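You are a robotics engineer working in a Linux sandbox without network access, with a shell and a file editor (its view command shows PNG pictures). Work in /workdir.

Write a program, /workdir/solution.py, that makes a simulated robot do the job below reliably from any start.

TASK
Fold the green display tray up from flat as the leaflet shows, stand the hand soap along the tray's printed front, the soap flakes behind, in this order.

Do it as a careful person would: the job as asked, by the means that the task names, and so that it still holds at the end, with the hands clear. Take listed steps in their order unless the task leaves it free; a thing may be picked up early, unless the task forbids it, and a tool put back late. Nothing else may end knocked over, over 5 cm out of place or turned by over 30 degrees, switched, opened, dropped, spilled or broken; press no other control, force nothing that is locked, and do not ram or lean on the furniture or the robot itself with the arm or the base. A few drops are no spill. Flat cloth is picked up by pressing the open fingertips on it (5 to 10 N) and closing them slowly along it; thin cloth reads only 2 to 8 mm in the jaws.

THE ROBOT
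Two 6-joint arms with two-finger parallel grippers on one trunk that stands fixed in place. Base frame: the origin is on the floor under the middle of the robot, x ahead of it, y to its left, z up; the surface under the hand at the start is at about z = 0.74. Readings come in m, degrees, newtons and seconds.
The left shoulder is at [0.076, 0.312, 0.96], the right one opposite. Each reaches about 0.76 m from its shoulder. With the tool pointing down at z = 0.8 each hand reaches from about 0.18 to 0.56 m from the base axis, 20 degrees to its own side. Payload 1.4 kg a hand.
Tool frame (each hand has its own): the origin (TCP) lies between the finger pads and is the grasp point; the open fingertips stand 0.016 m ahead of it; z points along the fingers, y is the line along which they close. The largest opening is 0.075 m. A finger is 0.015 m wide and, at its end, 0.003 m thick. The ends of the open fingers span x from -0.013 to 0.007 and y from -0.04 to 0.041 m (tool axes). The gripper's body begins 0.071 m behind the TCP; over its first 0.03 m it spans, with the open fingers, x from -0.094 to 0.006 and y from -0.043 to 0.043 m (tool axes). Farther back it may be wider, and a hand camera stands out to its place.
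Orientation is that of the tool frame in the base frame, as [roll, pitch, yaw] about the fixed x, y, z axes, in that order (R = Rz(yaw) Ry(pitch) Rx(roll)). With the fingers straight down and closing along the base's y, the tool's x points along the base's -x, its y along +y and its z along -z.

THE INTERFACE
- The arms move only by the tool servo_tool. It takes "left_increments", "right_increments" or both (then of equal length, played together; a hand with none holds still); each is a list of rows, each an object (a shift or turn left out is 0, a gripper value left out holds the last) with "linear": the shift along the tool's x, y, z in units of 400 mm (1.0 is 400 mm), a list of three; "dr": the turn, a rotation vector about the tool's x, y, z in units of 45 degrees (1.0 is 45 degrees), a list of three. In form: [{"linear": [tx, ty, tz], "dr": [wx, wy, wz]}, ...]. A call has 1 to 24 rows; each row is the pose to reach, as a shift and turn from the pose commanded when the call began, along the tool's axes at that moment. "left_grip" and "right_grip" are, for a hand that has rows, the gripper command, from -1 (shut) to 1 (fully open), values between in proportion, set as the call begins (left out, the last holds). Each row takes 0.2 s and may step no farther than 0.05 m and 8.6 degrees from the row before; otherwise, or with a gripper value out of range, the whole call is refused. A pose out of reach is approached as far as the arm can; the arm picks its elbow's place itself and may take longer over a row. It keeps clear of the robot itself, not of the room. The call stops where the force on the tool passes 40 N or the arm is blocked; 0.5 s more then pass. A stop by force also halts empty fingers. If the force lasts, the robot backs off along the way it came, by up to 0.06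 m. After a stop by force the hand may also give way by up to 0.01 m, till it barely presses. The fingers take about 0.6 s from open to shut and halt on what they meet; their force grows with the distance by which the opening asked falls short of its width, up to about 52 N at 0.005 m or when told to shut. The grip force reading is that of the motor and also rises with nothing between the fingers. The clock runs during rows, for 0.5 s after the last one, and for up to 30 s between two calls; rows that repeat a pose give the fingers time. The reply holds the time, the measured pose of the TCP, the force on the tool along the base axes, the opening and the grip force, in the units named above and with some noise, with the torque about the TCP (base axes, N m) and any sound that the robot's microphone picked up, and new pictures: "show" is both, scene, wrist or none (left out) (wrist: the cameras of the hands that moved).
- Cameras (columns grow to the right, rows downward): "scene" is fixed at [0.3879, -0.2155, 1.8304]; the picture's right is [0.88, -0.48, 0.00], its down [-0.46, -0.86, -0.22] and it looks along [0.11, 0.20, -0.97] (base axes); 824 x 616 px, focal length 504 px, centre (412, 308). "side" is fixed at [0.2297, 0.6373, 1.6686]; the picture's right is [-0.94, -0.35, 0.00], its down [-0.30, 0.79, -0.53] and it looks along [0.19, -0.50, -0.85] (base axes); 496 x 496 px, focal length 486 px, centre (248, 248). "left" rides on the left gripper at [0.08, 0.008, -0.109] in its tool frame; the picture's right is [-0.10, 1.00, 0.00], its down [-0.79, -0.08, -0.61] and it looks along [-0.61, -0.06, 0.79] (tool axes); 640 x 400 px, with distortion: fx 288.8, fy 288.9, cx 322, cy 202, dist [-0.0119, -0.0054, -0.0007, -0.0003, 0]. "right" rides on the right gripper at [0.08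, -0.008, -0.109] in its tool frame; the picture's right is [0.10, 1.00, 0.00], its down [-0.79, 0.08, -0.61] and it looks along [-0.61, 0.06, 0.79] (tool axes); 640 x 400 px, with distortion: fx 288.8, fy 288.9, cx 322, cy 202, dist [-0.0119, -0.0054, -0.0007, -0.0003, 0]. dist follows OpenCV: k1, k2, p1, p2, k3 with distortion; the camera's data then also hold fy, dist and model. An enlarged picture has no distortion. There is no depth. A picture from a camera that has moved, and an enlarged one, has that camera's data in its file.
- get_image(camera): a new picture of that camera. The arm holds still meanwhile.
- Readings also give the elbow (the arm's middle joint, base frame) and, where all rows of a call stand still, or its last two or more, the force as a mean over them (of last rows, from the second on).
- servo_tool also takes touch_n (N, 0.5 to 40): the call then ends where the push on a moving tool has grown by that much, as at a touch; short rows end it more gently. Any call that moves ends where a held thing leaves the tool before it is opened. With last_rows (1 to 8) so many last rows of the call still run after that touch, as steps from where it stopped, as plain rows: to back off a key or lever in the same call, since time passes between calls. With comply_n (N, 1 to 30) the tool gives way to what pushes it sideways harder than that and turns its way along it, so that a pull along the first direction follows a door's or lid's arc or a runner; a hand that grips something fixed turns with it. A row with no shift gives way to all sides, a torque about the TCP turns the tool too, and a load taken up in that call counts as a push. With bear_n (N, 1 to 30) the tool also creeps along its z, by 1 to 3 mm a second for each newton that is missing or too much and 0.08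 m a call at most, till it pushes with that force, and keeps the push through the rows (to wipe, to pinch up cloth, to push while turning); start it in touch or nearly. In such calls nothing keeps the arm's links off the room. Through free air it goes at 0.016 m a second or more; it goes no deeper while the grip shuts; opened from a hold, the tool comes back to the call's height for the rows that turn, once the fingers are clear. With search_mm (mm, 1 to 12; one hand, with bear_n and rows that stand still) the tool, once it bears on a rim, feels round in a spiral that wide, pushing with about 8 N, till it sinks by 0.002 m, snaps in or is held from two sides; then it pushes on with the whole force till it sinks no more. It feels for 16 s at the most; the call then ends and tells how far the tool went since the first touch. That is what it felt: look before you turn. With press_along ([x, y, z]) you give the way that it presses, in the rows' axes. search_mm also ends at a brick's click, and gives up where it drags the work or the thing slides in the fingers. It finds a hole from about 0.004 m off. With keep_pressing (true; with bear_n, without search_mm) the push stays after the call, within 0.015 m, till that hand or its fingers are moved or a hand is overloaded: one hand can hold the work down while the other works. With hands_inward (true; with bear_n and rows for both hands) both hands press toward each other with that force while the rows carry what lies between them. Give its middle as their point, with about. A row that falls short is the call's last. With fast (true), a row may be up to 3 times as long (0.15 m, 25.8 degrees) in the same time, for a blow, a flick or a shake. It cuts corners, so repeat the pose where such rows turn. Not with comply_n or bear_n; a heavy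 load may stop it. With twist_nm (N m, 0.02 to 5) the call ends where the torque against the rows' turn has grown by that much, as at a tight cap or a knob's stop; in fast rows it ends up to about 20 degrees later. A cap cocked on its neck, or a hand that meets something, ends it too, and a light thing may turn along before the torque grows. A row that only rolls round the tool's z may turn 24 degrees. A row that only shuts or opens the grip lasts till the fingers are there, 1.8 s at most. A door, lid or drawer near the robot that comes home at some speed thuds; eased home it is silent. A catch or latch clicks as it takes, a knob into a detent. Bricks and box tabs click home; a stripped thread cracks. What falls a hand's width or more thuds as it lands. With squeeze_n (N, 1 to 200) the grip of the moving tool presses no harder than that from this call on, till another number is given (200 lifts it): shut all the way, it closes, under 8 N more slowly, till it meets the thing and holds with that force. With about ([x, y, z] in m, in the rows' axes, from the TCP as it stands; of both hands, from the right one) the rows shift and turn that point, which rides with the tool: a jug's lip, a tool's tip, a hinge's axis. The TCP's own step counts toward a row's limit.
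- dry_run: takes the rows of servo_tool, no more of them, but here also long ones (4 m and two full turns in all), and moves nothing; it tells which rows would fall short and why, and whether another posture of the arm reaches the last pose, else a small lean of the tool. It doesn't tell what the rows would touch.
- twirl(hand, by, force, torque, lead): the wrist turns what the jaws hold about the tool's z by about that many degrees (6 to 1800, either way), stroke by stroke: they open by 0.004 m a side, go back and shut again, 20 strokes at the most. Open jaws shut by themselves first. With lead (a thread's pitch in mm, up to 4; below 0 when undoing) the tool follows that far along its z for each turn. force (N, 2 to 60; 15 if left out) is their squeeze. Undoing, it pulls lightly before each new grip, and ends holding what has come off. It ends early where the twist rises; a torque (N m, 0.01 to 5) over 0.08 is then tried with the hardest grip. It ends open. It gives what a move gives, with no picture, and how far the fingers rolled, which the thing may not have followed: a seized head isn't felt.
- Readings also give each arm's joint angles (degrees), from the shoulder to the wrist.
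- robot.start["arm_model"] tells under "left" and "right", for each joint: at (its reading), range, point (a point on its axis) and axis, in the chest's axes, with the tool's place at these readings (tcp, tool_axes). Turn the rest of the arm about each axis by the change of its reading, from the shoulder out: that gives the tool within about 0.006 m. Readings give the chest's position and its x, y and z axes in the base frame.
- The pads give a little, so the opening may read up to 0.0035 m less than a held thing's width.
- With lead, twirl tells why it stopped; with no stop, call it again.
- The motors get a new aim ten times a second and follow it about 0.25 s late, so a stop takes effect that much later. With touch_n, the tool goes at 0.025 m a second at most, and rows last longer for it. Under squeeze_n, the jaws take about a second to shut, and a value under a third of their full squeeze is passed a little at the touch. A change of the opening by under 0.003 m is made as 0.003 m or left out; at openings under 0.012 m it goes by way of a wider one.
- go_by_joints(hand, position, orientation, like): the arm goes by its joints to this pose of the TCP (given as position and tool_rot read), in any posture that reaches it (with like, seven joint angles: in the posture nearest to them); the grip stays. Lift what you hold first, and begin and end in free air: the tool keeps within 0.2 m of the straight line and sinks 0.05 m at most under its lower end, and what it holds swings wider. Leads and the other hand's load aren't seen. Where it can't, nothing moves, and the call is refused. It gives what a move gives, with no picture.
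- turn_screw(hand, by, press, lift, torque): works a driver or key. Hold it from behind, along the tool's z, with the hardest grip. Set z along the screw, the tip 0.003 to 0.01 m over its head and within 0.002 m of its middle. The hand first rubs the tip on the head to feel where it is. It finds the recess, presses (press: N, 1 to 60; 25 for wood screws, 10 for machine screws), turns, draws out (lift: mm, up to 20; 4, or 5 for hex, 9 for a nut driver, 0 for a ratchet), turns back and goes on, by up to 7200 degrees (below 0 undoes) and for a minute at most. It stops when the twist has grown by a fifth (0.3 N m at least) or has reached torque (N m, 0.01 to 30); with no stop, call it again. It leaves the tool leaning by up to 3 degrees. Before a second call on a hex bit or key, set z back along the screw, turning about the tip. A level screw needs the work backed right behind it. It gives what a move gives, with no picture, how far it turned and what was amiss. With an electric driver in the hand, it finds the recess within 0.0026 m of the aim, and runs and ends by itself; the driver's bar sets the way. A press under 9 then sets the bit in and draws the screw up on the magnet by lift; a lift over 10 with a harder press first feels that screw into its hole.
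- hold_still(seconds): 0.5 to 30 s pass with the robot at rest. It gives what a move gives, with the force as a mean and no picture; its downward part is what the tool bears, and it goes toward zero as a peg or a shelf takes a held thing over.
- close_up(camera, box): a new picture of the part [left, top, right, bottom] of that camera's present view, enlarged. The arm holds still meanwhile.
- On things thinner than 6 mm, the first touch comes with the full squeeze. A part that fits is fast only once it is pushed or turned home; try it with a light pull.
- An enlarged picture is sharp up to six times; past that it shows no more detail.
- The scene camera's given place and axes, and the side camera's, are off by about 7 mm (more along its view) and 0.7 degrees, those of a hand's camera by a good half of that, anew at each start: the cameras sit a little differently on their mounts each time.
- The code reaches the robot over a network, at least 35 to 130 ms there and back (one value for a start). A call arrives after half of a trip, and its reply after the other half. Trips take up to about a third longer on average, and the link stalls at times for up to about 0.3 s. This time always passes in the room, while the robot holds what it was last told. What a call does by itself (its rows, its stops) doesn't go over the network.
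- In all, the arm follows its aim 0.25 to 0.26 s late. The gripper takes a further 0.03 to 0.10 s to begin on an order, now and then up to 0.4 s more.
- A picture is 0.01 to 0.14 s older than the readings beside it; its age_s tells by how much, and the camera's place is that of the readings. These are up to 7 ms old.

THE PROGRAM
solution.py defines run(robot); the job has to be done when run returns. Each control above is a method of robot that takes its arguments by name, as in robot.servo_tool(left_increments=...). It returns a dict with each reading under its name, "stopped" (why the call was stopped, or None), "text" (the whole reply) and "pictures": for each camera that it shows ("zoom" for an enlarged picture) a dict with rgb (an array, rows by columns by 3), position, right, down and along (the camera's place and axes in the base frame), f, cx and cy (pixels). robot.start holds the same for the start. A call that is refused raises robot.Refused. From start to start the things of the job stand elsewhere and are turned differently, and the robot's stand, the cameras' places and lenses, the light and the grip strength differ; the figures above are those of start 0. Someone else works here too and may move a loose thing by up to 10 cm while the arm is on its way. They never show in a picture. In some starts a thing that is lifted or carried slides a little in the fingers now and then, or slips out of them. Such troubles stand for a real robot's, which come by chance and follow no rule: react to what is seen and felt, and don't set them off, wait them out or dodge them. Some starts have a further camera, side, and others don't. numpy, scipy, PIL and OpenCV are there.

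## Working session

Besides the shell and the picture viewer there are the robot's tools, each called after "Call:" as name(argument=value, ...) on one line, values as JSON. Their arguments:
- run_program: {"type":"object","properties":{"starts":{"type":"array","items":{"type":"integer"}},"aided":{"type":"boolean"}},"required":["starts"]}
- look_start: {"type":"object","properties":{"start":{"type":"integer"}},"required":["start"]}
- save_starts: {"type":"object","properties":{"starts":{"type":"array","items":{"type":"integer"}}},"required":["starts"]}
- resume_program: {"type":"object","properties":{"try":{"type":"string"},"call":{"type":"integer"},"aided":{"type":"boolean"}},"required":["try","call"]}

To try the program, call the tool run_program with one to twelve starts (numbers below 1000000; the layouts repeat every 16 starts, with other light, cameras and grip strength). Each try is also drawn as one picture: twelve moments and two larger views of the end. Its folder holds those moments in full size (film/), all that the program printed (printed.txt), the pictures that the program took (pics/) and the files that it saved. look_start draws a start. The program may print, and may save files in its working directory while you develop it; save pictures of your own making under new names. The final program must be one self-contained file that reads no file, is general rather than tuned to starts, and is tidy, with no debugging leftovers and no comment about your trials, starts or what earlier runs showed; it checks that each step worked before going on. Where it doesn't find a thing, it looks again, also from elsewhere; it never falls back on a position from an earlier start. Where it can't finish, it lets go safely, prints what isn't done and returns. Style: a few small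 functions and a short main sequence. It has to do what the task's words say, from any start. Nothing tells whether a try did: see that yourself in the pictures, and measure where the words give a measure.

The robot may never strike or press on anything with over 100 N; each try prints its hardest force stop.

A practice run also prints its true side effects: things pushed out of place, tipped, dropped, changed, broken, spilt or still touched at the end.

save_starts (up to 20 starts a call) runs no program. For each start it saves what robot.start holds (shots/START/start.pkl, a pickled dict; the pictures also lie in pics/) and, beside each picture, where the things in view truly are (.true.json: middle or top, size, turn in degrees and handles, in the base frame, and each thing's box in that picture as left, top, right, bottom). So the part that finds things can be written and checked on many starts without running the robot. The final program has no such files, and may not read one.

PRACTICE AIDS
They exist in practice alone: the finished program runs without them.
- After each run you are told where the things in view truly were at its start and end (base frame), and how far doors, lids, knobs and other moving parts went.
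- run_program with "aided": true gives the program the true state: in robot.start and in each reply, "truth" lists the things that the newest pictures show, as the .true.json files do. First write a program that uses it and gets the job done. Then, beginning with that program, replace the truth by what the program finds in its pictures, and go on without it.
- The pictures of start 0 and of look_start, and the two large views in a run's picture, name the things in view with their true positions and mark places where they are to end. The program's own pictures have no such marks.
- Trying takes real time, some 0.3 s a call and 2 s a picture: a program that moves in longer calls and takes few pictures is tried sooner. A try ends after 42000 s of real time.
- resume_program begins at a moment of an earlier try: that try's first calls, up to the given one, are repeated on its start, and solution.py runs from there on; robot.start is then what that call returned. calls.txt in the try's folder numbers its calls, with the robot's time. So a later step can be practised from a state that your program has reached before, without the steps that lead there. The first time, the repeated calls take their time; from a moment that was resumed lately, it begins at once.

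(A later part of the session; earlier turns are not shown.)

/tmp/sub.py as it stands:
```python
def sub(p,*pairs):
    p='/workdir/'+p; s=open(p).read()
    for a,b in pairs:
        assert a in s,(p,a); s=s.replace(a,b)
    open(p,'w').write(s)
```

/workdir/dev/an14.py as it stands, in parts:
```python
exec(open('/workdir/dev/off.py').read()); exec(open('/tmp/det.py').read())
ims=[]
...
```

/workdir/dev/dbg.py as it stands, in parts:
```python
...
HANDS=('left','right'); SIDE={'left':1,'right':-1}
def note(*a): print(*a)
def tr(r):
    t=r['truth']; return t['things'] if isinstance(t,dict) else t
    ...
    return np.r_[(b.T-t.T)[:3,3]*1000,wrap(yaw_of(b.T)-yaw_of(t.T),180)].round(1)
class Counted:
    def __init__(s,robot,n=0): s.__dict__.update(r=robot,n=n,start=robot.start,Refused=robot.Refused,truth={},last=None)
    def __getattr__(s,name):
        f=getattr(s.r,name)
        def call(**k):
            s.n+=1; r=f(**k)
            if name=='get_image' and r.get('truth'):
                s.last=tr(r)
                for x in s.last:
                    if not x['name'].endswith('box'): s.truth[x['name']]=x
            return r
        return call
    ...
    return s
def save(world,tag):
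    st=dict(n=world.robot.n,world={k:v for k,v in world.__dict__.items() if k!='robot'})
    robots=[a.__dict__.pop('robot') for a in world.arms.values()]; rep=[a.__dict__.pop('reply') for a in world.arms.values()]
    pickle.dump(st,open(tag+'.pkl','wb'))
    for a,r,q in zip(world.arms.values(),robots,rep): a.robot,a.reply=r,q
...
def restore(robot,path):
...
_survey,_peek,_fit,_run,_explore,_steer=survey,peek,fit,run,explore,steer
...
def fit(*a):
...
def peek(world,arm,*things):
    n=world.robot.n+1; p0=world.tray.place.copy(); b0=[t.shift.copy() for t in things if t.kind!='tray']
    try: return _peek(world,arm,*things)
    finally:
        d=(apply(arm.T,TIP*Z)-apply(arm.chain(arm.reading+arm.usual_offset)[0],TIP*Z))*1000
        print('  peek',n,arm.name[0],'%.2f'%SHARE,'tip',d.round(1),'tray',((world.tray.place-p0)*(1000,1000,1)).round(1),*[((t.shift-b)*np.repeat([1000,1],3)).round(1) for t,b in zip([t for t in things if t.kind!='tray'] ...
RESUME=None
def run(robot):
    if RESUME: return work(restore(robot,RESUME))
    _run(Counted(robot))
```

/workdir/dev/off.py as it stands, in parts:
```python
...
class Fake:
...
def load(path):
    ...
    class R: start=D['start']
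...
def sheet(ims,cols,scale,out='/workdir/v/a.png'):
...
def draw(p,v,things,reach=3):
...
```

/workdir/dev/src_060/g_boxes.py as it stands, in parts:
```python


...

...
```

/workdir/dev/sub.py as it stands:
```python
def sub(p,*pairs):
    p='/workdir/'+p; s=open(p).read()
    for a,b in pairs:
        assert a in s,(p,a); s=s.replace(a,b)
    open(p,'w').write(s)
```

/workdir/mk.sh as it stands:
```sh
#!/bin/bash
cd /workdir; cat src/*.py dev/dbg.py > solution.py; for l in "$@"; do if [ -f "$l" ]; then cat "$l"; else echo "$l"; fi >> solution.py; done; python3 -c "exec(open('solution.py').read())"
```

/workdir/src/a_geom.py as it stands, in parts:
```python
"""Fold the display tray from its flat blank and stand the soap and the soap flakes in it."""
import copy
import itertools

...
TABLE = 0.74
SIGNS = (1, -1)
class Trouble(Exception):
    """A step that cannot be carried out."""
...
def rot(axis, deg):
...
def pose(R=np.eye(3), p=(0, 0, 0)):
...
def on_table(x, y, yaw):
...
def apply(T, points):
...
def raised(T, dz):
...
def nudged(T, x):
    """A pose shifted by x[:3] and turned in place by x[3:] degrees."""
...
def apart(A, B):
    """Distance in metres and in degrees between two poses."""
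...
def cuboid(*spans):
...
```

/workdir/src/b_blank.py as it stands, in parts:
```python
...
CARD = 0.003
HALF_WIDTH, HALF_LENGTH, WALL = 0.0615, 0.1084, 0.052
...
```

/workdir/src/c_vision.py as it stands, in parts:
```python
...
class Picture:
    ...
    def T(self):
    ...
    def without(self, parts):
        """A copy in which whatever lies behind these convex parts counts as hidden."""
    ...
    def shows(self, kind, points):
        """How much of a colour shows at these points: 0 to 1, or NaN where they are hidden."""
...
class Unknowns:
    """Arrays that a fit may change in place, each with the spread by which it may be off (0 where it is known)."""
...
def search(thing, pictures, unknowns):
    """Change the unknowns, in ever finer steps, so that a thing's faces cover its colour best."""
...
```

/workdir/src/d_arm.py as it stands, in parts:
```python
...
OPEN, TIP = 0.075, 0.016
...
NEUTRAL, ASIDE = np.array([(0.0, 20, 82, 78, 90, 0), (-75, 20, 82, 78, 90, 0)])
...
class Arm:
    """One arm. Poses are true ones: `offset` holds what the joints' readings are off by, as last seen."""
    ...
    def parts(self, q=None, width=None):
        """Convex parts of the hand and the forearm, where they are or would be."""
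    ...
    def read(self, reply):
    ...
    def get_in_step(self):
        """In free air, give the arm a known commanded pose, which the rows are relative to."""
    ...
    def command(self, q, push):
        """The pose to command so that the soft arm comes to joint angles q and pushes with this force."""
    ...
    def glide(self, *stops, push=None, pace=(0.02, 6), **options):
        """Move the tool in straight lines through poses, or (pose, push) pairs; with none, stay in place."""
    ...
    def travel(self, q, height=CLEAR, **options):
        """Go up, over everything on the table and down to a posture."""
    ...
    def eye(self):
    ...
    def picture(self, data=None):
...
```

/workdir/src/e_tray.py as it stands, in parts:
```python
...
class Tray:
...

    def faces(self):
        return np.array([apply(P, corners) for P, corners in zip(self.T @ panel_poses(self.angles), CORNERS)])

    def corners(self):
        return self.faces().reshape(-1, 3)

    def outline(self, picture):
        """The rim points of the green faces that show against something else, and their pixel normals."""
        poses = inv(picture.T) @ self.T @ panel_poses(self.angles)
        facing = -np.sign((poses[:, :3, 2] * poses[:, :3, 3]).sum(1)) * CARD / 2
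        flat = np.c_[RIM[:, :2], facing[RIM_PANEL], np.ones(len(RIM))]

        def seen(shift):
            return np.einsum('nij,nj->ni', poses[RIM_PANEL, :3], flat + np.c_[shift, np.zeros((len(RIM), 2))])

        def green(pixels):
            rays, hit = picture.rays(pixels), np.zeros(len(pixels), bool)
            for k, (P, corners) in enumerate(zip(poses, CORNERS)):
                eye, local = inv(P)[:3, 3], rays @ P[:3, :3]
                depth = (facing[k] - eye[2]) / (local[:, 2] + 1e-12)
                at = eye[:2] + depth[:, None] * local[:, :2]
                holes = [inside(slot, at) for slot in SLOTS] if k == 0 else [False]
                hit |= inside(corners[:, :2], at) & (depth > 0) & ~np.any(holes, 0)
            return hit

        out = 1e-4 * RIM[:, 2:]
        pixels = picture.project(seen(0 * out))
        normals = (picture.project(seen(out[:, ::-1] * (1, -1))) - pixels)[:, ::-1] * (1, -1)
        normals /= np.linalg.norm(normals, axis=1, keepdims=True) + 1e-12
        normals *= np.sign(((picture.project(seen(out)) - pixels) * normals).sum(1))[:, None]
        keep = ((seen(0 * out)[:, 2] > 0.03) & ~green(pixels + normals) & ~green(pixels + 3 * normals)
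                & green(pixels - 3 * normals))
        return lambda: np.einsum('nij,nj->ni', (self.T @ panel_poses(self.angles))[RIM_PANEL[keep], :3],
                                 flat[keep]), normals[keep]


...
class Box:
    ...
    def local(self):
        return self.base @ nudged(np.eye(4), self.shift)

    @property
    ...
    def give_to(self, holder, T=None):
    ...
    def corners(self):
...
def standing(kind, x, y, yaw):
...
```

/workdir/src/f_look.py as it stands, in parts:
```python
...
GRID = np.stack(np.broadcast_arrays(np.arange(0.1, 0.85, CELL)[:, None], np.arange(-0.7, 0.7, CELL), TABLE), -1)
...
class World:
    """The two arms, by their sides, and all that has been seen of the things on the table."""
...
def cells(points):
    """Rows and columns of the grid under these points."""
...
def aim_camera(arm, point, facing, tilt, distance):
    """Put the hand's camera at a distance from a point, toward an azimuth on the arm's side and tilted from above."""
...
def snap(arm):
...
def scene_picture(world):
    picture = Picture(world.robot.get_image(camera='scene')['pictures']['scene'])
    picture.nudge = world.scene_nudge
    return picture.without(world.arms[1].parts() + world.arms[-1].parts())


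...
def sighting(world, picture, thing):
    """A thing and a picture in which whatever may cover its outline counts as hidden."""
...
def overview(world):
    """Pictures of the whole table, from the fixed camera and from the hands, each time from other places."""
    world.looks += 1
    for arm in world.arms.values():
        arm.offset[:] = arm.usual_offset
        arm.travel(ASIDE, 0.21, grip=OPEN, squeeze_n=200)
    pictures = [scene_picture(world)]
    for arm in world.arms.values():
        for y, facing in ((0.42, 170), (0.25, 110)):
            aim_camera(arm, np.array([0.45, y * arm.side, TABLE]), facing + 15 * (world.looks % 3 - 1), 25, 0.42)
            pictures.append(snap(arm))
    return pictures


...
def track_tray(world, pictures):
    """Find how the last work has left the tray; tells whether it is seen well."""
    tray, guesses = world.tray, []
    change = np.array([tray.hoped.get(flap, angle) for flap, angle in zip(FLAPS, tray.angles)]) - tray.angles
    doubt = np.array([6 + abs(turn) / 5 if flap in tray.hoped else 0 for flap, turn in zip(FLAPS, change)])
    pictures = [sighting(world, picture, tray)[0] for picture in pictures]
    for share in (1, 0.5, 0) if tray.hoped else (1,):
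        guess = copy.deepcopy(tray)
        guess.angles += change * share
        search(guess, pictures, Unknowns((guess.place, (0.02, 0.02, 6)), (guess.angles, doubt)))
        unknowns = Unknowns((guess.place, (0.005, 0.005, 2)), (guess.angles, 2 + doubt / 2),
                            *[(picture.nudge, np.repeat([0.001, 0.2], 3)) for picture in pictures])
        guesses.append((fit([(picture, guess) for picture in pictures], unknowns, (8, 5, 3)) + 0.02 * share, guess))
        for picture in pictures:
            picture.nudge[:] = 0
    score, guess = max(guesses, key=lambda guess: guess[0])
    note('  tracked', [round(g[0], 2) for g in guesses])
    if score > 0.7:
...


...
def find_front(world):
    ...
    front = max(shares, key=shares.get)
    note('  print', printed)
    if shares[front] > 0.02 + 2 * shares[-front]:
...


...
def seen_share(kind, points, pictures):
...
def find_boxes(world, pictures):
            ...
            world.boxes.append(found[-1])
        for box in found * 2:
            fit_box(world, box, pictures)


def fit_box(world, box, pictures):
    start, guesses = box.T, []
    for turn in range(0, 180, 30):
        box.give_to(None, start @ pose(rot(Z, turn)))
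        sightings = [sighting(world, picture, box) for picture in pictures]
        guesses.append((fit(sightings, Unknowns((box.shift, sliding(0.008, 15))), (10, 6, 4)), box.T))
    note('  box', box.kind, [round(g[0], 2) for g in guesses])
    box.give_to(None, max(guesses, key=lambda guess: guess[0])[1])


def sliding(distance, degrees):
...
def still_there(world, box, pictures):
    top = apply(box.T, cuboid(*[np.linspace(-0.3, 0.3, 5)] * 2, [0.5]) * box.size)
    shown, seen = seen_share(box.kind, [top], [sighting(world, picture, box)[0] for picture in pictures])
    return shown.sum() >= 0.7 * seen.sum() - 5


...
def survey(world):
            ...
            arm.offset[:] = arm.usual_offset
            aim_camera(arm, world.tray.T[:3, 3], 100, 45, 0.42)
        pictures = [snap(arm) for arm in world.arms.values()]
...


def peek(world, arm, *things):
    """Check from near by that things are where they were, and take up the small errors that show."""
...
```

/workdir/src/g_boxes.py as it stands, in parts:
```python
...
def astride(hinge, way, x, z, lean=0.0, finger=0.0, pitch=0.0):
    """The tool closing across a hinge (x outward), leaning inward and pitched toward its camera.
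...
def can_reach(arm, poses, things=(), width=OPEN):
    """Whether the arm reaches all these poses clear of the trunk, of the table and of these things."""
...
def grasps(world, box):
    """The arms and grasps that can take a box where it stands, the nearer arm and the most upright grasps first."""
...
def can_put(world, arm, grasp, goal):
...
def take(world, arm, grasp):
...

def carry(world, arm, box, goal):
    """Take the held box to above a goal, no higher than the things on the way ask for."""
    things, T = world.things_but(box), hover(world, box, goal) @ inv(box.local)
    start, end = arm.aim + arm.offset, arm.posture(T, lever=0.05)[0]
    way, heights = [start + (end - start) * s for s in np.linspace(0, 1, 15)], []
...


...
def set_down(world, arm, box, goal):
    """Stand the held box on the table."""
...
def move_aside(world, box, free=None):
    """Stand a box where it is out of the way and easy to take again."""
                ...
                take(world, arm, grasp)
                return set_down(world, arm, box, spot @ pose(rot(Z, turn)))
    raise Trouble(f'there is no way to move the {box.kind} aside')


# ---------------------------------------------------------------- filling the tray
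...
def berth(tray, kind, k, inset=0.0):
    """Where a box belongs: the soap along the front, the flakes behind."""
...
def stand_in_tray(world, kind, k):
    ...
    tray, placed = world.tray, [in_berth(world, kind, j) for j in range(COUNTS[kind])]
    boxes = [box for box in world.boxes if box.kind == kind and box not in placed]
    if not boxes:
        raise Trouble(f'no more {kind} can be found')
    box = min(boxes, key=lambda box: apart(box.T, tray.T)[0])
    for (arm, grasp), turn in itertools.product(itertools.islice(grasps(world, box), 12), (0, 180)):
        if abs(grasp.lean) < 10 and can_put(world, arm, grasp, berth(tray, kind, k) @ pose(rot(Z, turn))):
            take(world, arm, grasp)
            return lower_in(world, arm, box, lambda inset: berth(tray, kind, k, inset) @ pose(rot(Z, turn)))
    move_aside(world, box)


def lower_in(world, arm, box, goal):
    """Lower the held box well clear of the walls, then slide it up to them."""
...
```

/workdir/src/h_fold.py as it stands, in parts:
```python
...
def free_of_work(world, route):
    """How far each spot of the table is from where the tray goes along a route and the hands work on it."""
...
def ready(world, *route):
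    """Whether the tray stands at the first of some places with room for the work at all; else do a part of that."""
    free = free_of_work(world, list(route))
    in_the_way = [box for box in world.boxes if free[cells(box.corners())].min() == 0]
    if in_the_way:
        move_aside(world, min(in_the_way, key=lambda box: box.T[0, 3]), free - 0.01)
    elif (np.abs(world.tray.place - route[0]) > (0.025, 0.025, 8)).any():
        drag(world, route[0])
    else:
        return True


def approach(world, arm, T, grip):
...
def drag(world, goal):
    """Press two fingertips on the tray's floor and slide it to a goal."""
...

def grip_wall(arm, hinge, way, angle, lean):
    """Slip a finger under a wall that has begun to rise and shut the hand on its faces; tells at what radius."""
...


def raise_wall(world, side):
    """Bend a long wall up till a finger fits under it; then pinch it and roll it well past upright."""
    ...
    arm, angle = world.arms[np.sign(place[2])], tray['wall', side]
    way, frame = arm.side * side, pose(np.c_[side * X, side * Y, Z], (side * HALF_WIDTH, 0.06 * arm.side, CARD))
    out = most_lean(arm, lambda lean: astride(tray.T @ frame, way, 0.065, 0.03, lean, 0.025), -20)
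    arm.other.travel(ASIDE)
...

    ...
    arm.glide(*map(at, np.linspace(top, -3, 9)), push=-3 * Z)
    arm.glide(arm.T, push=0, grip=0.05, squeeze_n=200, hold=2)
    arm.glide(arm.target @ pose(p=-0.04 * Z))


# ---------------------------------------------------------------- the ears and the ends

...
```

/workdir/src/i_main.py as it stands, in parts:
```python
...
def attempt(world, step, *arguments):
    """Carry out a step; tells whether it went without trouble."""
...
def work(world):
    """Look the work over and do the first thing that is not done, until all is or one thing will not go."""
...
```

```bash
cd /workdir && cat > dev/cover.py <<'EOF'
exec(open('/workdir/dev/off.py').read())
def play(self,steps,hold=1,grip=None,**o):
    for q,p in steps: self.command(q,p); self.reading=self.aim
Arm.play=play
r=Fake(9); W=World(r); a=W.arms[1]
for b in W.arms.values(): b.reading=b.aim=ASIDE.copy()
ims=[]; tot=np.zeros(GRID.shape[:2])
for x,y,f,t,d in eval(sys.argv[1]):
    aim_camera(a,np.array([x,y,TABLE]),f,t,d)
    p=a.picture(r.start['pictures']['left']).without(a.parts()[:3])
    v=sum(np.isfinite(p.shows('tray',GRID+h*Z)) for h in (0,0.06,0.12))/3
    print(a.T[:3,3].round(2),p.T[:3,3].round(2),a.q.round(0))
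    tot+=v>0.9
    im=np.repeat(v[...,None]*200,3,2); im[::20]=(0,0,255); im[:,::20]=(0,0,255); im[:,140]=(255,0,0)
    ims.append(im[::-1,::-1])
im=np.repeat(tot[...,None]*70,3,2); im[::20]=(0,0,255); im[:,::20]=(0,0,255); im[:,140]=(255,0,0); ims.append(im[::-1,::-1])
sheet(ims,3,1.5)
EOF
python3 dev/cover.py "[(0.45,0.42,170,25,0.42),(0.45,0.25,110,25,0.42),(0.33,0.45,170,8,0.45),(0.35,0.55,110,12,0.45),(0.6,0.4,170,35,0.5)]"
```

```text
[0.36 0.43 1.03] [0.28 0.45 1.12] [-21.  16.  75.  83.  86. -31.]
[0.41 0.33 1.03] [0.39 0.42 1.12] [ -1.  18.  72.  85.  84. -71.]
[0.32 0.44 1.07] [0.24 0.45 1.16] [-20.   7.  78.  85.  97. -32.]
[0.33 0.57 1.07] [0.31 0.63 1.18] [ -36.   15.   70.   85.   97. -107.]
[0.42 0.42 1.07] [0.31 0.45 1.15] [-20.  22.  56.  85.  82. -28.]
```

View /workdir/v/a.png

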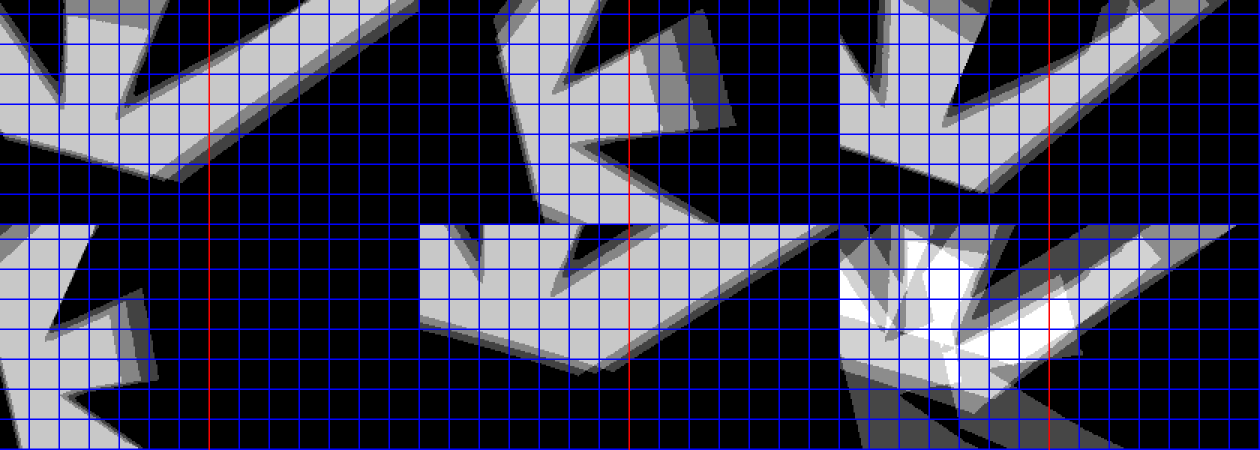

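```bash
cd /workdir && cat > /tmp/e1.py <<'EOF'
exec(open('/workdir/dev/sub.py').read())
sub('src/e_tray.py',
("""        return self.base @ nudged(np.eye(4), self.shift)
""","""        return nudged(self.base, self.shift)
"""),
("""    def outline(self, picture):
        hull =""","""    def faces(self):
        return self.corners()[[(0, 1, 3, 2), (4, 5, 7, 6), (0, 1, 5, 4), (2, 3, 7, 6), (0, 2, 6, 4), (1, 3, 7, 5)],]

    def outline(self, picture):
        hull ="""),
)
sub('src/f_look.py',
("""        for y, facing in ((0.42, 170), (0.25, 110)):
            aim_camera(arm, np.array([0.45, y * arm.side, TABLE]), facing + 15 * (world.looks % 3 - 1), 25, 0.42)
""","""        for x, y, facing, tilt in ((0.38, 0.55, 105, 12), (0.45, 0.42, 170, 25), (0.45, 0.25, 110, 25)):
            aim_camera(arm, np.array([x, y * arm.side, TABLE]), facing + 15 * (world.looks % 3 - 1), tilt, 0.43)
"""),
("""        for box in found * 2:
            fit_box(world, box, pictures)


def fit_box(world, box, pictures):
    start, guesses = box.T, []
    for turn in range(0, 180, 30):
        box.give_to(None, start @ pose(rot(Z, turn)))
        sightings = [sighting(world, picture, box) for picture in pictures]
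        guesses.append((fit(sightings, Unknowns((box.shift, sliding(0.008, 15))), (10, 6, 4)), box.T))
    note('  box', box.kind, [round(g[0], 2) for g in guesses])
    box.give_to(None, max(guesses, key=lambda guess: guess[0])[1])
""","""        for box in found:
            fit_box(world, box, pictures)
        for box in found:
            if fit_box(world, box, pictures) < 0.75 and fit_box(world, box, close_views(world, box), True) < 0.7:
                world.boxes.remove(box)


def close_views(world, box):
    arm, pictures = world.arms[1 if box.T[1, 3] > 0 else -1], []
    arm.other.travel(ASIDE)
    for facing in (175, 105):
        aim_camera(arm, box.T[:3, 3], facing, 25, 0.38)
        pictures.append(snap(arm))
    return pictures


def fit_box(world, box, pictures, widely=False):
    \"\"\"Try a box in all turns near where it seems to be; tells what share of its outline fits at best.\"\"\"
    sightings, (x, y), guesses = [sighting(world, picture, box) for picture in pictures], box.T[:2, 3], []
    for turn in range(0, 180, 30):
        box.give_to(None, standing(box.kind, x, y, turn))
        if widely:
            search(box, [picture for picture, _ in sightings], Unknowns((box.shift, sliding(0.02, 15))))
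        guesses.append((fit(sightings, Unknowns((box.shift, sliding(0.008, 15))), (10, 6, 4)), box.T))
    share, T = max(guesses, key=lambda guess: guess[0])
    note('  box', box.kind, T[:2, 3], '%.2f' % share, widely)
    box.give_to(None, T)
    return share
"""),
("""    top = apply(box.T, cuboid(*[np.linspace(-0.3, 0.3, 5)] * 2, [0.5]) * box.size)
    shown, seen = seen_share(box.kind, [top], [sighting(world, picture, box)[0] for picture in pictures])
    return shown.sum() >= 0.7 * seen.sum() - 5
""","""    core = apply(box.T, cuboid(*[np.linspace(-0.3, 0.3, 4)] * 3) * box.size)
    shown, seen = seen_share(box.kind, [core], [sighting(world, picture, box)[0] for picture in pictures])
    note('  there', box.kind, box.T[:2, 3], shown.sum(), seen.sum()) if shown.sum() < 0.8 * seen.sum() else 0
    return shown.sum() >= 0.6 * seen.sum() - 5
"""),
("aim_camera(arm, world.tray.T[:3, 3], 100, 45, 0.42)","aim_camera(arm, world.tray.T[:3, 3] + 0.07 * arm.side * Y, 100, 42, 0.42)"),
("note('  tracked', [round(g[0], 2) for g in guesses])","note('  tracked', np.round([g[0] for g in guesses], 2)) if score < 0.9 else 0"),
("note('  print', printed)","note('  print', {k: np.round(v, 3) for k, v in printed.items()})"),
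)
sub('src/g_boxes.py',
("""    carry(world, arm, box, goal)
    peek(world, arm, box)
""","""    carry(world, arm, box, goal)
    with contextlib.suppress(Trouble):
        peek(world, arm, box)
"""),
("""    \"\"\"Stand a box where it is out of the way and easy to take again.\"\"\"""","""    \"\"\"Stand a box where it is out of the way and easy to take again; tells whether there was a way to.\"\"\""""),
("""                return set_down(world, arm, box, spot @ pose(rot(Z, turn)))
    raise Trouble(f'there is no way to move the {box.kind} aside')
""","""                set_down(world, arm, box, spot @ pose(rot(Z, turn)))
                return True
    return False
"""),
("""    move_aside(world, box)
""","""    if not any(move_aside(world, box) for box in boxes):
        raise Trouble(f'the {kind} cannot be taken')
"""),
)
sub('src/a_geom.py',("import copy\n","import contextlib\nimport copy\n"))
sub('src/h_fold.py',
("""    \"\"\"Whether the tray stands at the first of some places with room for the work at all; else do a part of that.\"\"\"
    free = free_of_work(world, list(route))
    in_the_way = [box for box in world.boxes if free[cells(box.corners())].min() == 0]
    if in_the_way:
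        move_aside(world, min(in_the_way, key=lambda box: box.T[0, 3]), free - 0.01)
    elif (np.abs(world.tray.place - route[0]) > (0.025, 0.025, 8)).any():
        drag(world, route[0])
    else:
        return True
""","""    \"\"\"Make room for the work at some places; tells whether the tray stands at the first, else moves it there.\"\"\"
    tray = world.tray
    walls = [side for side in (-1, 1) if tray['wall', side] > 60]
    route = list(route) if walls else [np.r_[route[0][:2], tray.place[2]], *route]
    free = free_of_work(world, route)
    while in_the_way := [box for box in world.boxes if free[cells(box.corners())].min() == 0]:
        if not any(move_aside(world, box, free - 0.01) for box in sorted(in_the_way, key=lambda box: box.T[0, 3])):
            raise Trouble('the boxes cannot be moved out of the way')
    if (np.abs(tray.place - route[0]) < (0.025, 0.025, 8)).all():
        return True
    if walls:
        pull_by_wall(world, walls, route[0])
    else:
        drag(world, route[0])
"""),
("""    \"\"\"Press two fingertips on the tray's floor and slide it to a goal.\"\"\"""","""    \"\"\"Press two fingertips on the flat blank and slide it to a goal; this cannot turn it.\"\"\""""),
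("""def grip_wall(arm,""","""def wall_hinge(arm, side):
    \"\"\"Where an arm works on a wall's crease, in the tray frame, and the way that keeps its camera outside.\"\"\"
    return pose(np.c_[side * X, side * Y, Z], (side * HALF_WIDTH, 0.06 * arm.side, CARD)), arm.side * side


def grip_wall(arm,"""),
("""def raise_wall(world, side):""","""def let_wall_go(arm):
    arm.glide(arm.T, push=0, grip=0.05, squeeze_n=200, hold=2)
    arm.glide(arm.target @ pose(p=-0.04 * Z))


def pull_by_wall(world, walls, goal):
    \"\"\"Pinch a standing wall and slide and turn the tray to a goal.\"\"\"
    tray, sides = world.tray, sorted(SIGNS, key=lambda side: -side * (world.tray.place[2] + goal[2]))
    for side, wall in itertools.product(sides, walls):
        arm = world.arms[side]
        frame, way = wall_hinge(arm, wall)
        hold = astride(frame, way, 0, WALL - 0.018)
        if can_reach(arm, [tray.T @ hold, raised(tray.T @ hold, 0.06), on_table(*goal) @ hold]):
            break
    else:
        raise Trouble('the tray is out of reach')
    arm.other.travel(ASIDE)
    approach(world, arm, raised(tray.T @ hold, 0.06), grip=OPEN)
    grip_wall(arm, tray.T @ frame, way, tray['wall', wall], 0)
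    arm.glide(tray.T @ hold, on_table(*goal) @ hold, push=-2 * Z, pace=(0.01, 4))
    tray.place = goal.copy()
    let_wall_go(arm)


def raise_wall(world, side):"""),
("""    way, frame = arm.side * side, pose(np.c_[side * X, side * Y, Z], (side * HALF_WIDTH, 0.06 * arm.side, CARD))
""","""    frame, way = wall_hinge(arm, side)
"""),
("""    arm.glide(arm.T, push=0, grip=0.05, squeeze_n=200, hold=2)
    arm.glide(arm.target @ pose(p=-0.04 * Z))


# ---------------------------------------------------------------- the ears""","""    let_wall_go(arm)


# ---------------------------------------------------------------- the ears"""),
)
sub('dev/dbg.py',
("""            s.n+=1; r=f(**k)
""","""            s.n+=1
            try: r=f(**k)
            except s.Refused as e: record(s.n,name,k,str(e)); raise
            record(s.n,name,k,r)
"""),
("class Counted:","""def record(n,name,k,r):
    if not RECORD: return
    if isinstance(r,dict):
        r=dict(r); P=r['pictures']={c:dict(p) for c,p in r.get('pictures',{}).items()}
        for c,p in P.items(): cv2.imwrite('c%03d.png'%n,np.asarray(p.pop('rgb'),np.uint8)[...,::-1])
    with open('replies.pkl','ab') as f: pickle.dump((n,name,k,r),f)
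RECORD=True
class Counted:"""),
("    _run(Counted(robot))","    RECORD and pickle.dump(robot.start,open('start.pkl','wb')); _run(Counted(robot))"),
("def save(world,tag):\n","def save(world,tag):\n    if not RECORD: return\n"),
("""        print('  peek',n,arm.name[0],'%.2f'%SHARE,'tip',d.round(1),'tray',((world.tray.place-p0)*(1000,1000,1)).round(1),*[((t.shift-b)*np.repeat([1000,1],3)).round(1) for t,b in zip([t for t in things if t.kind!='tray'],b0)])""",
"""        print('  pk',n,arm.name[0],'%.2f'%SHARE,'tip',ints(d),*(['T',ints((world.tray.place-p0)*(1000,1000,1))] if world.tray in things else []),*[t.kind[0]+' '+ints((t.shift-b)*np.repeat([1000,1],3)) for t,b in zip([t for t in things if t.kind!='tray'],b0)])"""),
("def note(*a): print(*a)","def note(*a): print(*a)\ndef ints(v): return ','.join('%d'%round(x) for x in v)"),
)
EOF
python3 /tmp/e1.py && cat > dev/replay.py <<'EOF'
# usage: exec this, then w=replay('062_start9',141,stop=200)
exec(open('/workdir/dev/off.py').read())
RECORD=False
class Stop(Exception): pass
def replies(run):
    out={}
    with open(f'/workdir/runs/{run}/replies.pkl','rb') as f:
        while True:
            try: n,name,k,r=pickle.load(f)
            except EOFError: return out
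            out[n]=(name,k,r)
def picture_data(run,n,R=None):
    r=(R or replies(run))[n][2]; p=dict(next(iter(r['pictures'].values()))); p['rgb']=cv2.imread(f'/workdir/runs/{run}/c%03d.png'%n)[...,::-1]; return p
class Replayer:
    class Refused(Exception): pass
    def __init__(s,run,n,stop):
        s.run,s.n,s.stop,s.R=run,n,stop,replies(run); p=f'/workdir/runs/{run}/start.pkl'
        s.start=pickle.load(open(p,'rb')) if os.path.exists(p) else None
    def __getattr__(s,name):
        def call(**k):
            s.n+=1
            if s.n>s.stop or s.n not in s.R: raise Stop(s.n)
            nm,k0,r=s.R[s.n]
            if nm!=name: raise Stop(f'diverged at {s.n}: {name} for {nm}')
            if isinstance(r,str): raise s.Refused(r)
            r=dict(r)
            if r['pictures']: r['pictures']={c:picture_data(s.run,s.n,s.R) for c in r['pictures']}
            return r
        return call
def replay(run,pre=None,stop=10**9):
    global WORLD
    rb=Replayer(run,pre or 0,stop)
    try:
        if pre: WORLD=restore(rb,f'{run}/pre{pre}'); work(WORLD)
        else:
            WORLD=World(Counted(rb))
            for a in WORLD.arms.values(): a.get_in_step()
            any(attempt(WORLD,explore) for _ in range(4)); work(WORLD)
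    except Stop as e: print('stop',e)
    return WORLD
def show(run,n,p,things,reach=3):
    return draw(p,dict(pic=picture_data(run,n)),things,reach)
EOF
./mk.sh && time python3 dev/mock2.py 0 1 2 3 4 5 6 7 > /tmp/m1.txt 2>&1 & cd /workdir; sleep 3; python3 dev/mock2.py 8 9 10 11 12 13 14 15 > /tmp/m2.txt 2>&1; wait; cat /tmp/m1.txt /tmp/m2.txt | cut -c1-420
```

```text
0 front -1 OK 9s [ 0.41 -0.28]>[ 0.42 -0.53] fR(90,0,0) [0.46 0.45]>[0.45 0.52] sL(90,0,0) [0.48 0.3 ]>[0.39 0.61] sL(90,0,0) [0.68 0.29]>[0.45 0.25] sL(90,45,0) sL(90,15,0) sL(90,0,0) sL(90,0,0) fR(-90,30,0) fR(90,30,0) {}
1 front -1 OK 7s [ 0.22 -0.22]>[ 0.23 -0.53] fR(90,-15,-8) [0.24 0.42]>[0.25 0.52] sL(-90,0,0) [0.33 0.28]>[0.38 0.52] sL(90,0,0) [ 0.42 -0.24]>[ 0.42 -0.53] fR(90,0,0) [0.53 0.37]>[0.32 0.62] sL(-90,15,0) sL(90,15,0) sL(-90,0,0) sL(-90,0,0) fR(90,30,0) fR(90,-15,0) {'trunk raise the near wall': 0.139}
2 front -1 OK 7s [0.27 0.35]>[0.26 0.52] sL(-90,0,0) [ 0.31 -0.49]>[ 0.32 -0.53] fR(90,0,0) [0.37 0.27]>[0.39 0.52] sL(90,0,0) [ 0.43 -0.39]>[ 0.46 -0.52] fR(90,0,0) sL(90,15,0) sL(90,0,0) sL(-90,0,0) fR(90,30,0) fR(90,15,0) {}
3 front 1 OK 7s [0.33 0.13]>[0.33 0.52] sL(-90,0,0) [ 0.33 -0.47]>[ 0.34 -0.53] fR(90,0,0) [0.41 0.24]>[0.46 0.52] sL(-90,0,0) [0.5  0.32]>[0.57 0.31] sL(90,15,0) sL(90,15,0) sL(-90,15,0) sL(-90,0,0) fR(-90,30,0) fR(90,15,0) {}
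4 front -1 OK 7s [0.28 0.13]>[0.31 0.52] sL(90,0,0) [0.3  0.24]>[0.45 0.52] sL(90,0,0) [ 0.36 -0.47]>[ 0.35 -0.53] fR(90,0,0) [ 0.48 -0.44]>[ 0.49 -0.51] fR(90,15,0) [0.48 0.29]>[0.57 0.3 ] sL(90,15,0) sL(90,15,0) sL(90,0,0) sL(90,0,0) fR(90,30,0) fR(90,15,0) {}
5 front -1 OK 20s [ 0.45 -0.26]>[ 0.44 -0.53] fR(90,0,0) [0.62 0.28]>[0.44 0.52] sL(90,30,0) [0.56 0.49]>[0.45 0.25] sL(90,15,0) sL(90,15,0) [0.67 0.39]>[0.45 0.25] sL(0,45,0) sL(90,0,0) sL(90,0,0) [ 0.44 -0.53]>[ 0.45 -0.25] fR(90,15,0) fR(90,30,0) [ 0.7 -0.2]>[ 0.45 -0.25] fR(90,0,-33) fR(90,30,0) {}
6 front 1 FAIL stand soap box 1 in the tray 21s [ 0.31 -0.31]>[ 0.31 -0.53] fR(-90,0,0) [0.35 0.31]>[0.35 0.52] sL(90,0,0) [0.4  0.41]>[0.46 0.51] sL(-90,0,0) [ 0.44 -0.34]>[ 0.45 -0.52] fR(90,0,0) [0.46 0.51]>[0.45 0.25] sL(-90,0,0) [0.45 0.25]>[0.45 0.25] sL(-90,0,0) [0.45 0.25]>[0.45 0.25] sL(-90,0,0) [0.45 0.25]>[0.45 0.25] sL(-90,0,0) [0.45 0.25]>[0.45 0.25] sL(-90,0,0) [0.45 0.25]>[0.45 0.25] sL(-90,0,0) [0.45 
7 front 1 OK 7s [0.29 0.23]>[0.3  0.52] sL(90,0,0) [ 0.33 -0.37]>[ 0.34 -0.53] fR(90,0,0) [0.39 0.28]>[0.43 0.52] sL(90,0,0) [0.54 0.24]>[0.57 0.33] sL(90,15,0) [ 0.55 -0.31]>[ 0.26 -0.63] fR(-90,0,0) sL(90,15,0) sL(90,15,0) sL(90,0,0) fR(90,15,0) fR(-90,15,0) {}
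8 front 1 OK 7s [ 0.32 -0.26]>[ 0.32 -0.53] fR(90,0,0) [0.33 0.37]>[0.33 0.52] sL(90,0,0) [0.34 0.17]>[0.46 0.52] sL(90,0,0) [0.49 0.28]>[0.3  0.64] sL(90,0,0) [ 0.5  -0.41]>[ 0.46 -0.51] fR(90,0,0) sL(90,15,0) sL(90,15,0) sL(90,0,0) fR(90,15,0) fR(90,15,0) {}
9 front -1 OK 8s [0.3  0.45]>[0.3  0.52] sL(90,0,0) [ 0.42 -0.27]>[ 0.42 -0.53] fR(90,0,0) [0.44 0.37]>[0.44 0.52] sL(-90,0,0) [ 0.53 -0.17]>[ 0.27 -0.52] fR(-90,15,0) [0.54 0.3 ]>[0.38 0.62] sL(90,15,0) sL(-90,15,0) sL(90,0,0) sL(90,0,0) [ 0.42 -0.53]>[ 0.45 -0.25] fR(90,0,0) fR(90,30,0) fR(-90,15,0) {}
10 front 1 OK 7s [0.26 0.31]>[0.26 0.52] sL(90,0,0) [ 0.33 -0.32]>[ 0.34 -0.53] fR(-90,0,0) [0.41 0.23]>[0.39 0.55] sL(-90,0,0) [0.45 0.44]>[0.31 0.63] sL(90,0,0) [ 0.56 -0.04]>[ 0.47 -0.51] fR(90,30,0) sL(180,15,0) sL(-90,15,0) sL(90,0,0) fR(90,15,0) fR(-90,15,0) {}
11 front 1 OK 12s [ 0.34 -0.39]>[ 0.35 -0.53] fR(90,0,0) [0.42 0.41]>[0.42 0.52] sL(-90,0,0) [ 0.49 -0.37]>[ 0.48 -0.51] fR(-90,15,0) [0.54 0.29]>[0.34 0.61] sL(90,0,0) [0.42 0.52]>[0.45 0.25] sL(-90,0,0) sL(-90,15,0) [0.34 0.61]>[0.45 0.25] sL(90,0,0) sL(90,15,0) [0.64 0.24]>[0.45 0.25] sL(-90,30,0) sL(-90,0,0) fR(-90,15,0) fR(90,15,0) {}
12 front 1 OK 7s [0.42 0.28]>[0.43 0.52] sL(90,0,0) [ 0.54 -0.37]>[ 0.33 -0.54] fR(90,15,0) [0.55 0.21]>[0.3  0.52] sL(90,15,0) [0.56 0.12]>[0.57 0.34] sL(90,30,0) sL(90,15,0) sL(90,15,0) sL(90,0,0) fR(90,15,0) fR(90,15,0) {'raise the near wall': 0.01}
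13 front -1 OK 17s [ 0.39 -0.25]>[ 0.39 -0.53] fR(-90,0,0) [0.4  0.35]>[0.4  0.52] sL(90,0,0) [0.52 0.29]>[0.51 0.51] sL(-90,15,0) [0.63 0.32]>[0.45 0.25] sL(90,30,0) sL(90,15,0) sL(90,0,0) sL(-90,15,0) [ 0.39 -0.53]>[ 0.45 -0.25] fR(-90,0,0) fR(-90,30,0) [ 0.71 -0.39]>[ 0.45 -0.25] fR(90,0,-33) fR(90,15,0) {}
14 front -1 OK 7s [0.28 0.32]>[0.29 0.52] sL(90,0,0) [0.41 0.31]>[0.43 0.52] sL(-90,0,0) [ 0.42 -0.35]>[ 0.42 -0.53] fR(90,0,0) [ 0.51 -0.21]>[ 0.31 -0.62] fR(90,0,0) [0.57 0.06]>[0.36 0.6 ] sL(90,0,8) sL(-90,15,0) sL(90,0,0) sL(90,0,0) fR(90,30,0) fR(90,15,0) {}
15 front -1 OK 14s [ 0.4  -0.23]>[ 0.4  -0.53] fR(90,0,0) [0.41 0.36]>[0.41 0.52] sL(90,0,0) [ 0.57 -0.24]>[ 0.35 -0.63] fR(90,30,0) sL(90,15,0) [0.41 0.52]>[0.45 0.25] sL(90,0,0) sL(90,0,0) [0.72 0.38]>[0.45 0.25] sL(0,45,8) sL(90,0,0) fR(90,30,0) fR(90,15,0) {}
real	1m30.413s
user	1m29.848s
sys	0m0.207s
```

```bash
cd /workdir && cat > /tmp/e2.py <<'EOF'
exec(open('/workdir/dev/sub.py').read())
sub('src/g_boxes.py',
("""    boxes = [box for box in world.boxes if box.kind == kind and box not in placed]
    if not boxes:
        raise Trouble(f'no more {kind} can be found')
    box = min(boxes, key=lambda box: apart(box.T, tray.T)[0])
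    for (arm, grasp), turn in itertools.product(itertools.islice(grasps(world, box), 12), (0, 180)):
        if abs(grasp.lean) < 10 and can_put(world, arm, grasp, berth(tray, kind, k) @ pose(rot(Z, turn))):
            take(world, arm, grasp)
            return lower_in(world, arm, box, lambda inset: berth(tray, kind, k, inset) @ pose(rot(Z, turn)))
    if not any(move_aside(world, box) for box in boxes):
        raise Trouble(f'the {kind} cannot be taken')
""","""    boxes = [box for box in world.boxes if box.kind == kind and box not in placed]
    for box in sorted(boxes, key=lambda box: apart(box.T, tray.T)[0]):
        for (arm, grasp), turn in itertools.product(itertools.islice(grasps(world, box), 12), (0, 180)):
            if abs(grasp.lean) < 10 and can_put(world, arm, grasp, berth(tray, kind, k) @ pose(rot(Z, turn))):
                take(world, arm, grasp)
                return lower_in(world, arm, box, lambda inset: berth(tray, kind, k, inset) @ pose(rot(Z, turn)))
        if move_aside(world, box):
            return
    raise Trouble(f'no more {kind} can be found and taken')
"""))
EOF
python3 /tmp/e2.py && ./mk.sh && python3 dev/mock2.py 6 | cut -c1-420
```

```text
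6 front 1 OK 8s [ 0.31 -0.31]>[ 0.31 -0.53] fR(-90,0,0) [0.35 0.31]>[0.35 0.52] sL(90,0,0) [0.4  0.41]>[0.46 0.51] sL(-90,0,0) [ 0.44 -0.34]>[ 0.45 -0.52] fR(90,0,0) [0.6  0.11]>[0.45 0.25] sL(-90,55,0) sL(-90,15,0) sL(-90,15,0) sL(90,0,0) fR(90,15,0) fR(-90,15,0) {}
```

Call:
run_program(starts=[9], aided=true)

```text
start 9: the program ran to its end; ended at 1484 s after 649 calls; force stops 1, the hardest at 40 N; side effects: none; picture: runs/062_start9/film.png
truly, at the start (base frame, m): green display tray middle [0.363, 0.035, 0.741], turned -83.0 degrees; hand soap box middle [0.301, 0.449, 0.78], turned 45.0 degrees; hand soap box middle [0.436, 0.372, 0.78], turned 161.0 degrees; hand soap box middle [0.543, 0.295, 0.78], turned -22.0 degrees; soap flakes box middle [0.421, -0.271, 0.802], turned 110.0 degrees; soap flakes box middle [0.526, -0.168, 0.802], turned -174.0 degrees; green display tray right inner wall middle [0.386, -0.158, 0.741], turned to 0.0 degrees (shut 90.0, open 0.0); green display tray left inner wall middle [0.341, 0.227, 0.741], turned to 0.0 degrees (shut 90.0, open 0.0); green display tray right wall top middle [0.383, -0.129, 0.741], turned to 0.0 degrees (shut 90.0, open 0.0); green display tray right front ear middle [0.293, -0.107, 0.741], turned to 0.0 degrees (shut 90.0, open 0.0); green display tray left wall top middle [0.344, 0.198, 0.741], turned to 0.0 degrees (shut 90.0, open 0.0); green display tray right outer wall middle [0.379, -0.1, 0.741], turned to 0.0 degrees (shut 90.0, open 0.0); green display tray left outer wall middle [0.348, 0.169, 0.741], turned to 0.0 degrees (shut 90.0, open 0.0)
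truly, at the end (base frame, m): green display tray middle [0.397, -0.002, 0.741], turned -86.0 degrees; hand soap box middle [0.303, 0.519, 0.78], turned 42.0 degrees; hand soap box middle [0.44, 0.523, 0.78], turned -149.0 degrees; hand soap box middle [0.371, 0.619, 0.78], turned 47.0 degrees; soap flakes box middle [0.424, -0.522, 0.802], turned -33.0 degrees; soap flakes box middle [0.27, -0.52, 0.802], turned 132.0 degrees; green display tray left front ear middle [0.348, 0.101, 0.772], turned to 87.0 degrees (shut 90.0, open 0.0); green display tray left back ear middle [0.426, 0.107, 0.77], turned to 87.6 degrees (shut 90.0, open 0.0); green display tray left outer wall middle [0.387, 0.133, 0.741], turned to -0.0 degrees (shut 90.0, open 0.0); green display tray left wall top middle [0.384, 0.162, 0.742], turned to 1.2 degrees (shut 90.0, open 0.0); green display tray front wall middle [0.329, -0.007, 0.768], turned to 77.1 degrees (shut 90.0, open 0.0); green display tray left inner wall middle [0.382, 0.191, 0.746], turned to 8.6 degrees (shut 90.0, open 0.0); green display tray back wall middle [0.461, 0.003, 0.768], turned to 83.5 degrees (shut 90.0, open 0.0); green display tray right front ear middle [0.364, -0.112, 0.772], turned to 85.5 degrees (shut 90.0, open 0.0); green display tray right back ear middle [0.442, -0.099, 0.77], turned to 99.4 degrees (shut 90.0, open 0.0); green display tray right outer wall middle [0.407, -0.137, 0.742], turned to 0.0 degrees (shut 90.0, open 0.0)
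truly, parts that move: green display tray right inner wall turns from 90 (shut) to 0 (open) degrees: 0 at the start, 0 to 0.4 on the way, 0.3 at the end; green display tray left inner wall turns from 90 (shut) to 0 (open) degrees: 0 at the start, -0.1 to 24.6 on the way, 8.6 at the end; green display tray right wall top turns from 90 (shut) to 0 (open) degrees: 0 at the start, 0 to 0.4 on the way, 0.3 at the end; green display tray right front ear turns from 90 (shut) to 0 (open) degrees: 0 at the start, -3.4 to 171 on the way, 85.5 at the end; green display tray left wall top turns from 90 (shut) to 0 (open) degrees: 0 at the start, -0.2 to 13.3 on the way, 1.2 at the end; green display tray right outer wall turns from 90 (shut) to 0 (open) degrees: 0 at the start, -0.1 to 0.4 on the way, 0 at the end; green display tray left outer wall turns from 90 (shut) to 0 (open) degrees: 0 at the start, -0.1 to 1.6 on the way, -0 at the end; green display tray left back ear turns from 90 (shut) to 0 (open) degrees: 0 at the start, -7 to 172 on the way, 87.6 at the end

[415] 1071s 0.406,0.005,3 err 3,-6,-0.6 W+79/82 W-82/82 E++88/87 E-+87/87 E+-95/100 E--87/86 I-3/0
== roll the left end over
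  pk 425 l 0.97 tip 1,1,0 T -1,0,0
[435] 1106s 0.383,0.003,1 err 2,-5,-0.3 W+78/78 W-82/81 E++87/87 E-+87/87 E+-96/100 E--87/86 I-3/0
== raise the far wall
  pk 445 l 0.98 tip 1,1,1 T 0,-1,0
[453] 1146s 0.372,0.001,30 err 3,-5,-0.4 W+78/78 W-82/82 E++87/87 E-+87/87 E+-96/100 E--87/86
== raise the far wall
  pk 463 l 0.96 tip -1,0,0 T -1,0,0
STOP stopped in row 4 (left hand): the held thing left the tool; the commanded pose is now the measured one
[478] 1227s 0.383,0.017,22 err 3,-5,-0.3 W+76/78 W-82/82 E++87/87 E-+87/86 E+-96/100 E--87/86
== raise the far wall
  pk 488 l 0.96 tip 1,1,0 T -1,-1,0
[498] 1266s 0.381,0.005,30 err 2,-5,-0.3 W+75/76 W-82/82 E++87/87 E-+87/86 E+-96/100 E--87/86
== raise the far wall
  pk 508 l 0.95 tip -1,0,0 T -1,0,0
[522] 1354s 0.364,-0.002,31 err 1,-5,-0.4 W+84/76 W-82/82 E++87/87 E-+86/86 E+-96/100 E--87/86
== roll the left end over
  pk 532 l 0.96 tip 1,2,0 T -1,-1,0
[539] 1396s 0.379,0.003,0 err 2,-4,-0.7 W+83/84 W-82/82 E++87/87 E-+86/86 E+-96/100 E--87/86
== roll the left end over
  pk 550 l 0.94 tip 1,-1,1 T 0,-2,0
[557] 1452s 0.383,0.001,1 err 3,-5,-0.1 W+83/83 W-82/82 E++87/88 E-+86/86 I+7/3 E+-96/100 E--87/86
== roll the left end over
  pk 569 l 0.93 tip 2,-1,1 T 0,-1,0
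[579] 1508s 0.383,-0.002,1 err 2,-5,0.0 W+82/82 W-82/82 E++87/87 E-+86/86 O+-4/-0 I+11/4 E+-96/100 E--87/86
== roll the left end over
  pk 591 l 0.93 tip 1,-1,1 T 0,0,0
[600] 1563s 0.384,-0.005,1 err 2,-5,0.2 W+82/82 W-82/82 E++87/88 E-+85/86 O+-4/-0 I+18/8 E+-96/99 E--87/86
== roll the left end over
  pk 612 r 0.79 tip 1,-1,1 T 3,0,0
  pk 616 l 0.93 tip 1,-1,1 T -1,1,1
  lock 0.0022 0
STOP stopped in row 8 (left hand): the arm was blocked (arm near the other arm); the commanded pose is now the meas
Trouble: stopped in row 8 (left hand): the arm was blocked (arm near the other arm); the commanded pose is now the measured one
SHORT left ['rm can: row 10 (row 10: the arm would meet the other arm; short by 0.004 m and 3.0 degrees)']
Trouble: the left arm fell short of a pose
SHORT right ['arm can: row 1 (row 1: the arm would meet the other arm; short by 0.013 m and 2.0 degrees)']
Trouble: the right arm fell short of a pose
Not done: roll the left end over; roll the right end over; stand soap box 1 in the tray; stand soap box 2 in the tray; stand soap box 3 in the tray; stand flakes box 1 in the tray; stand flakes box 2 in the tray
```

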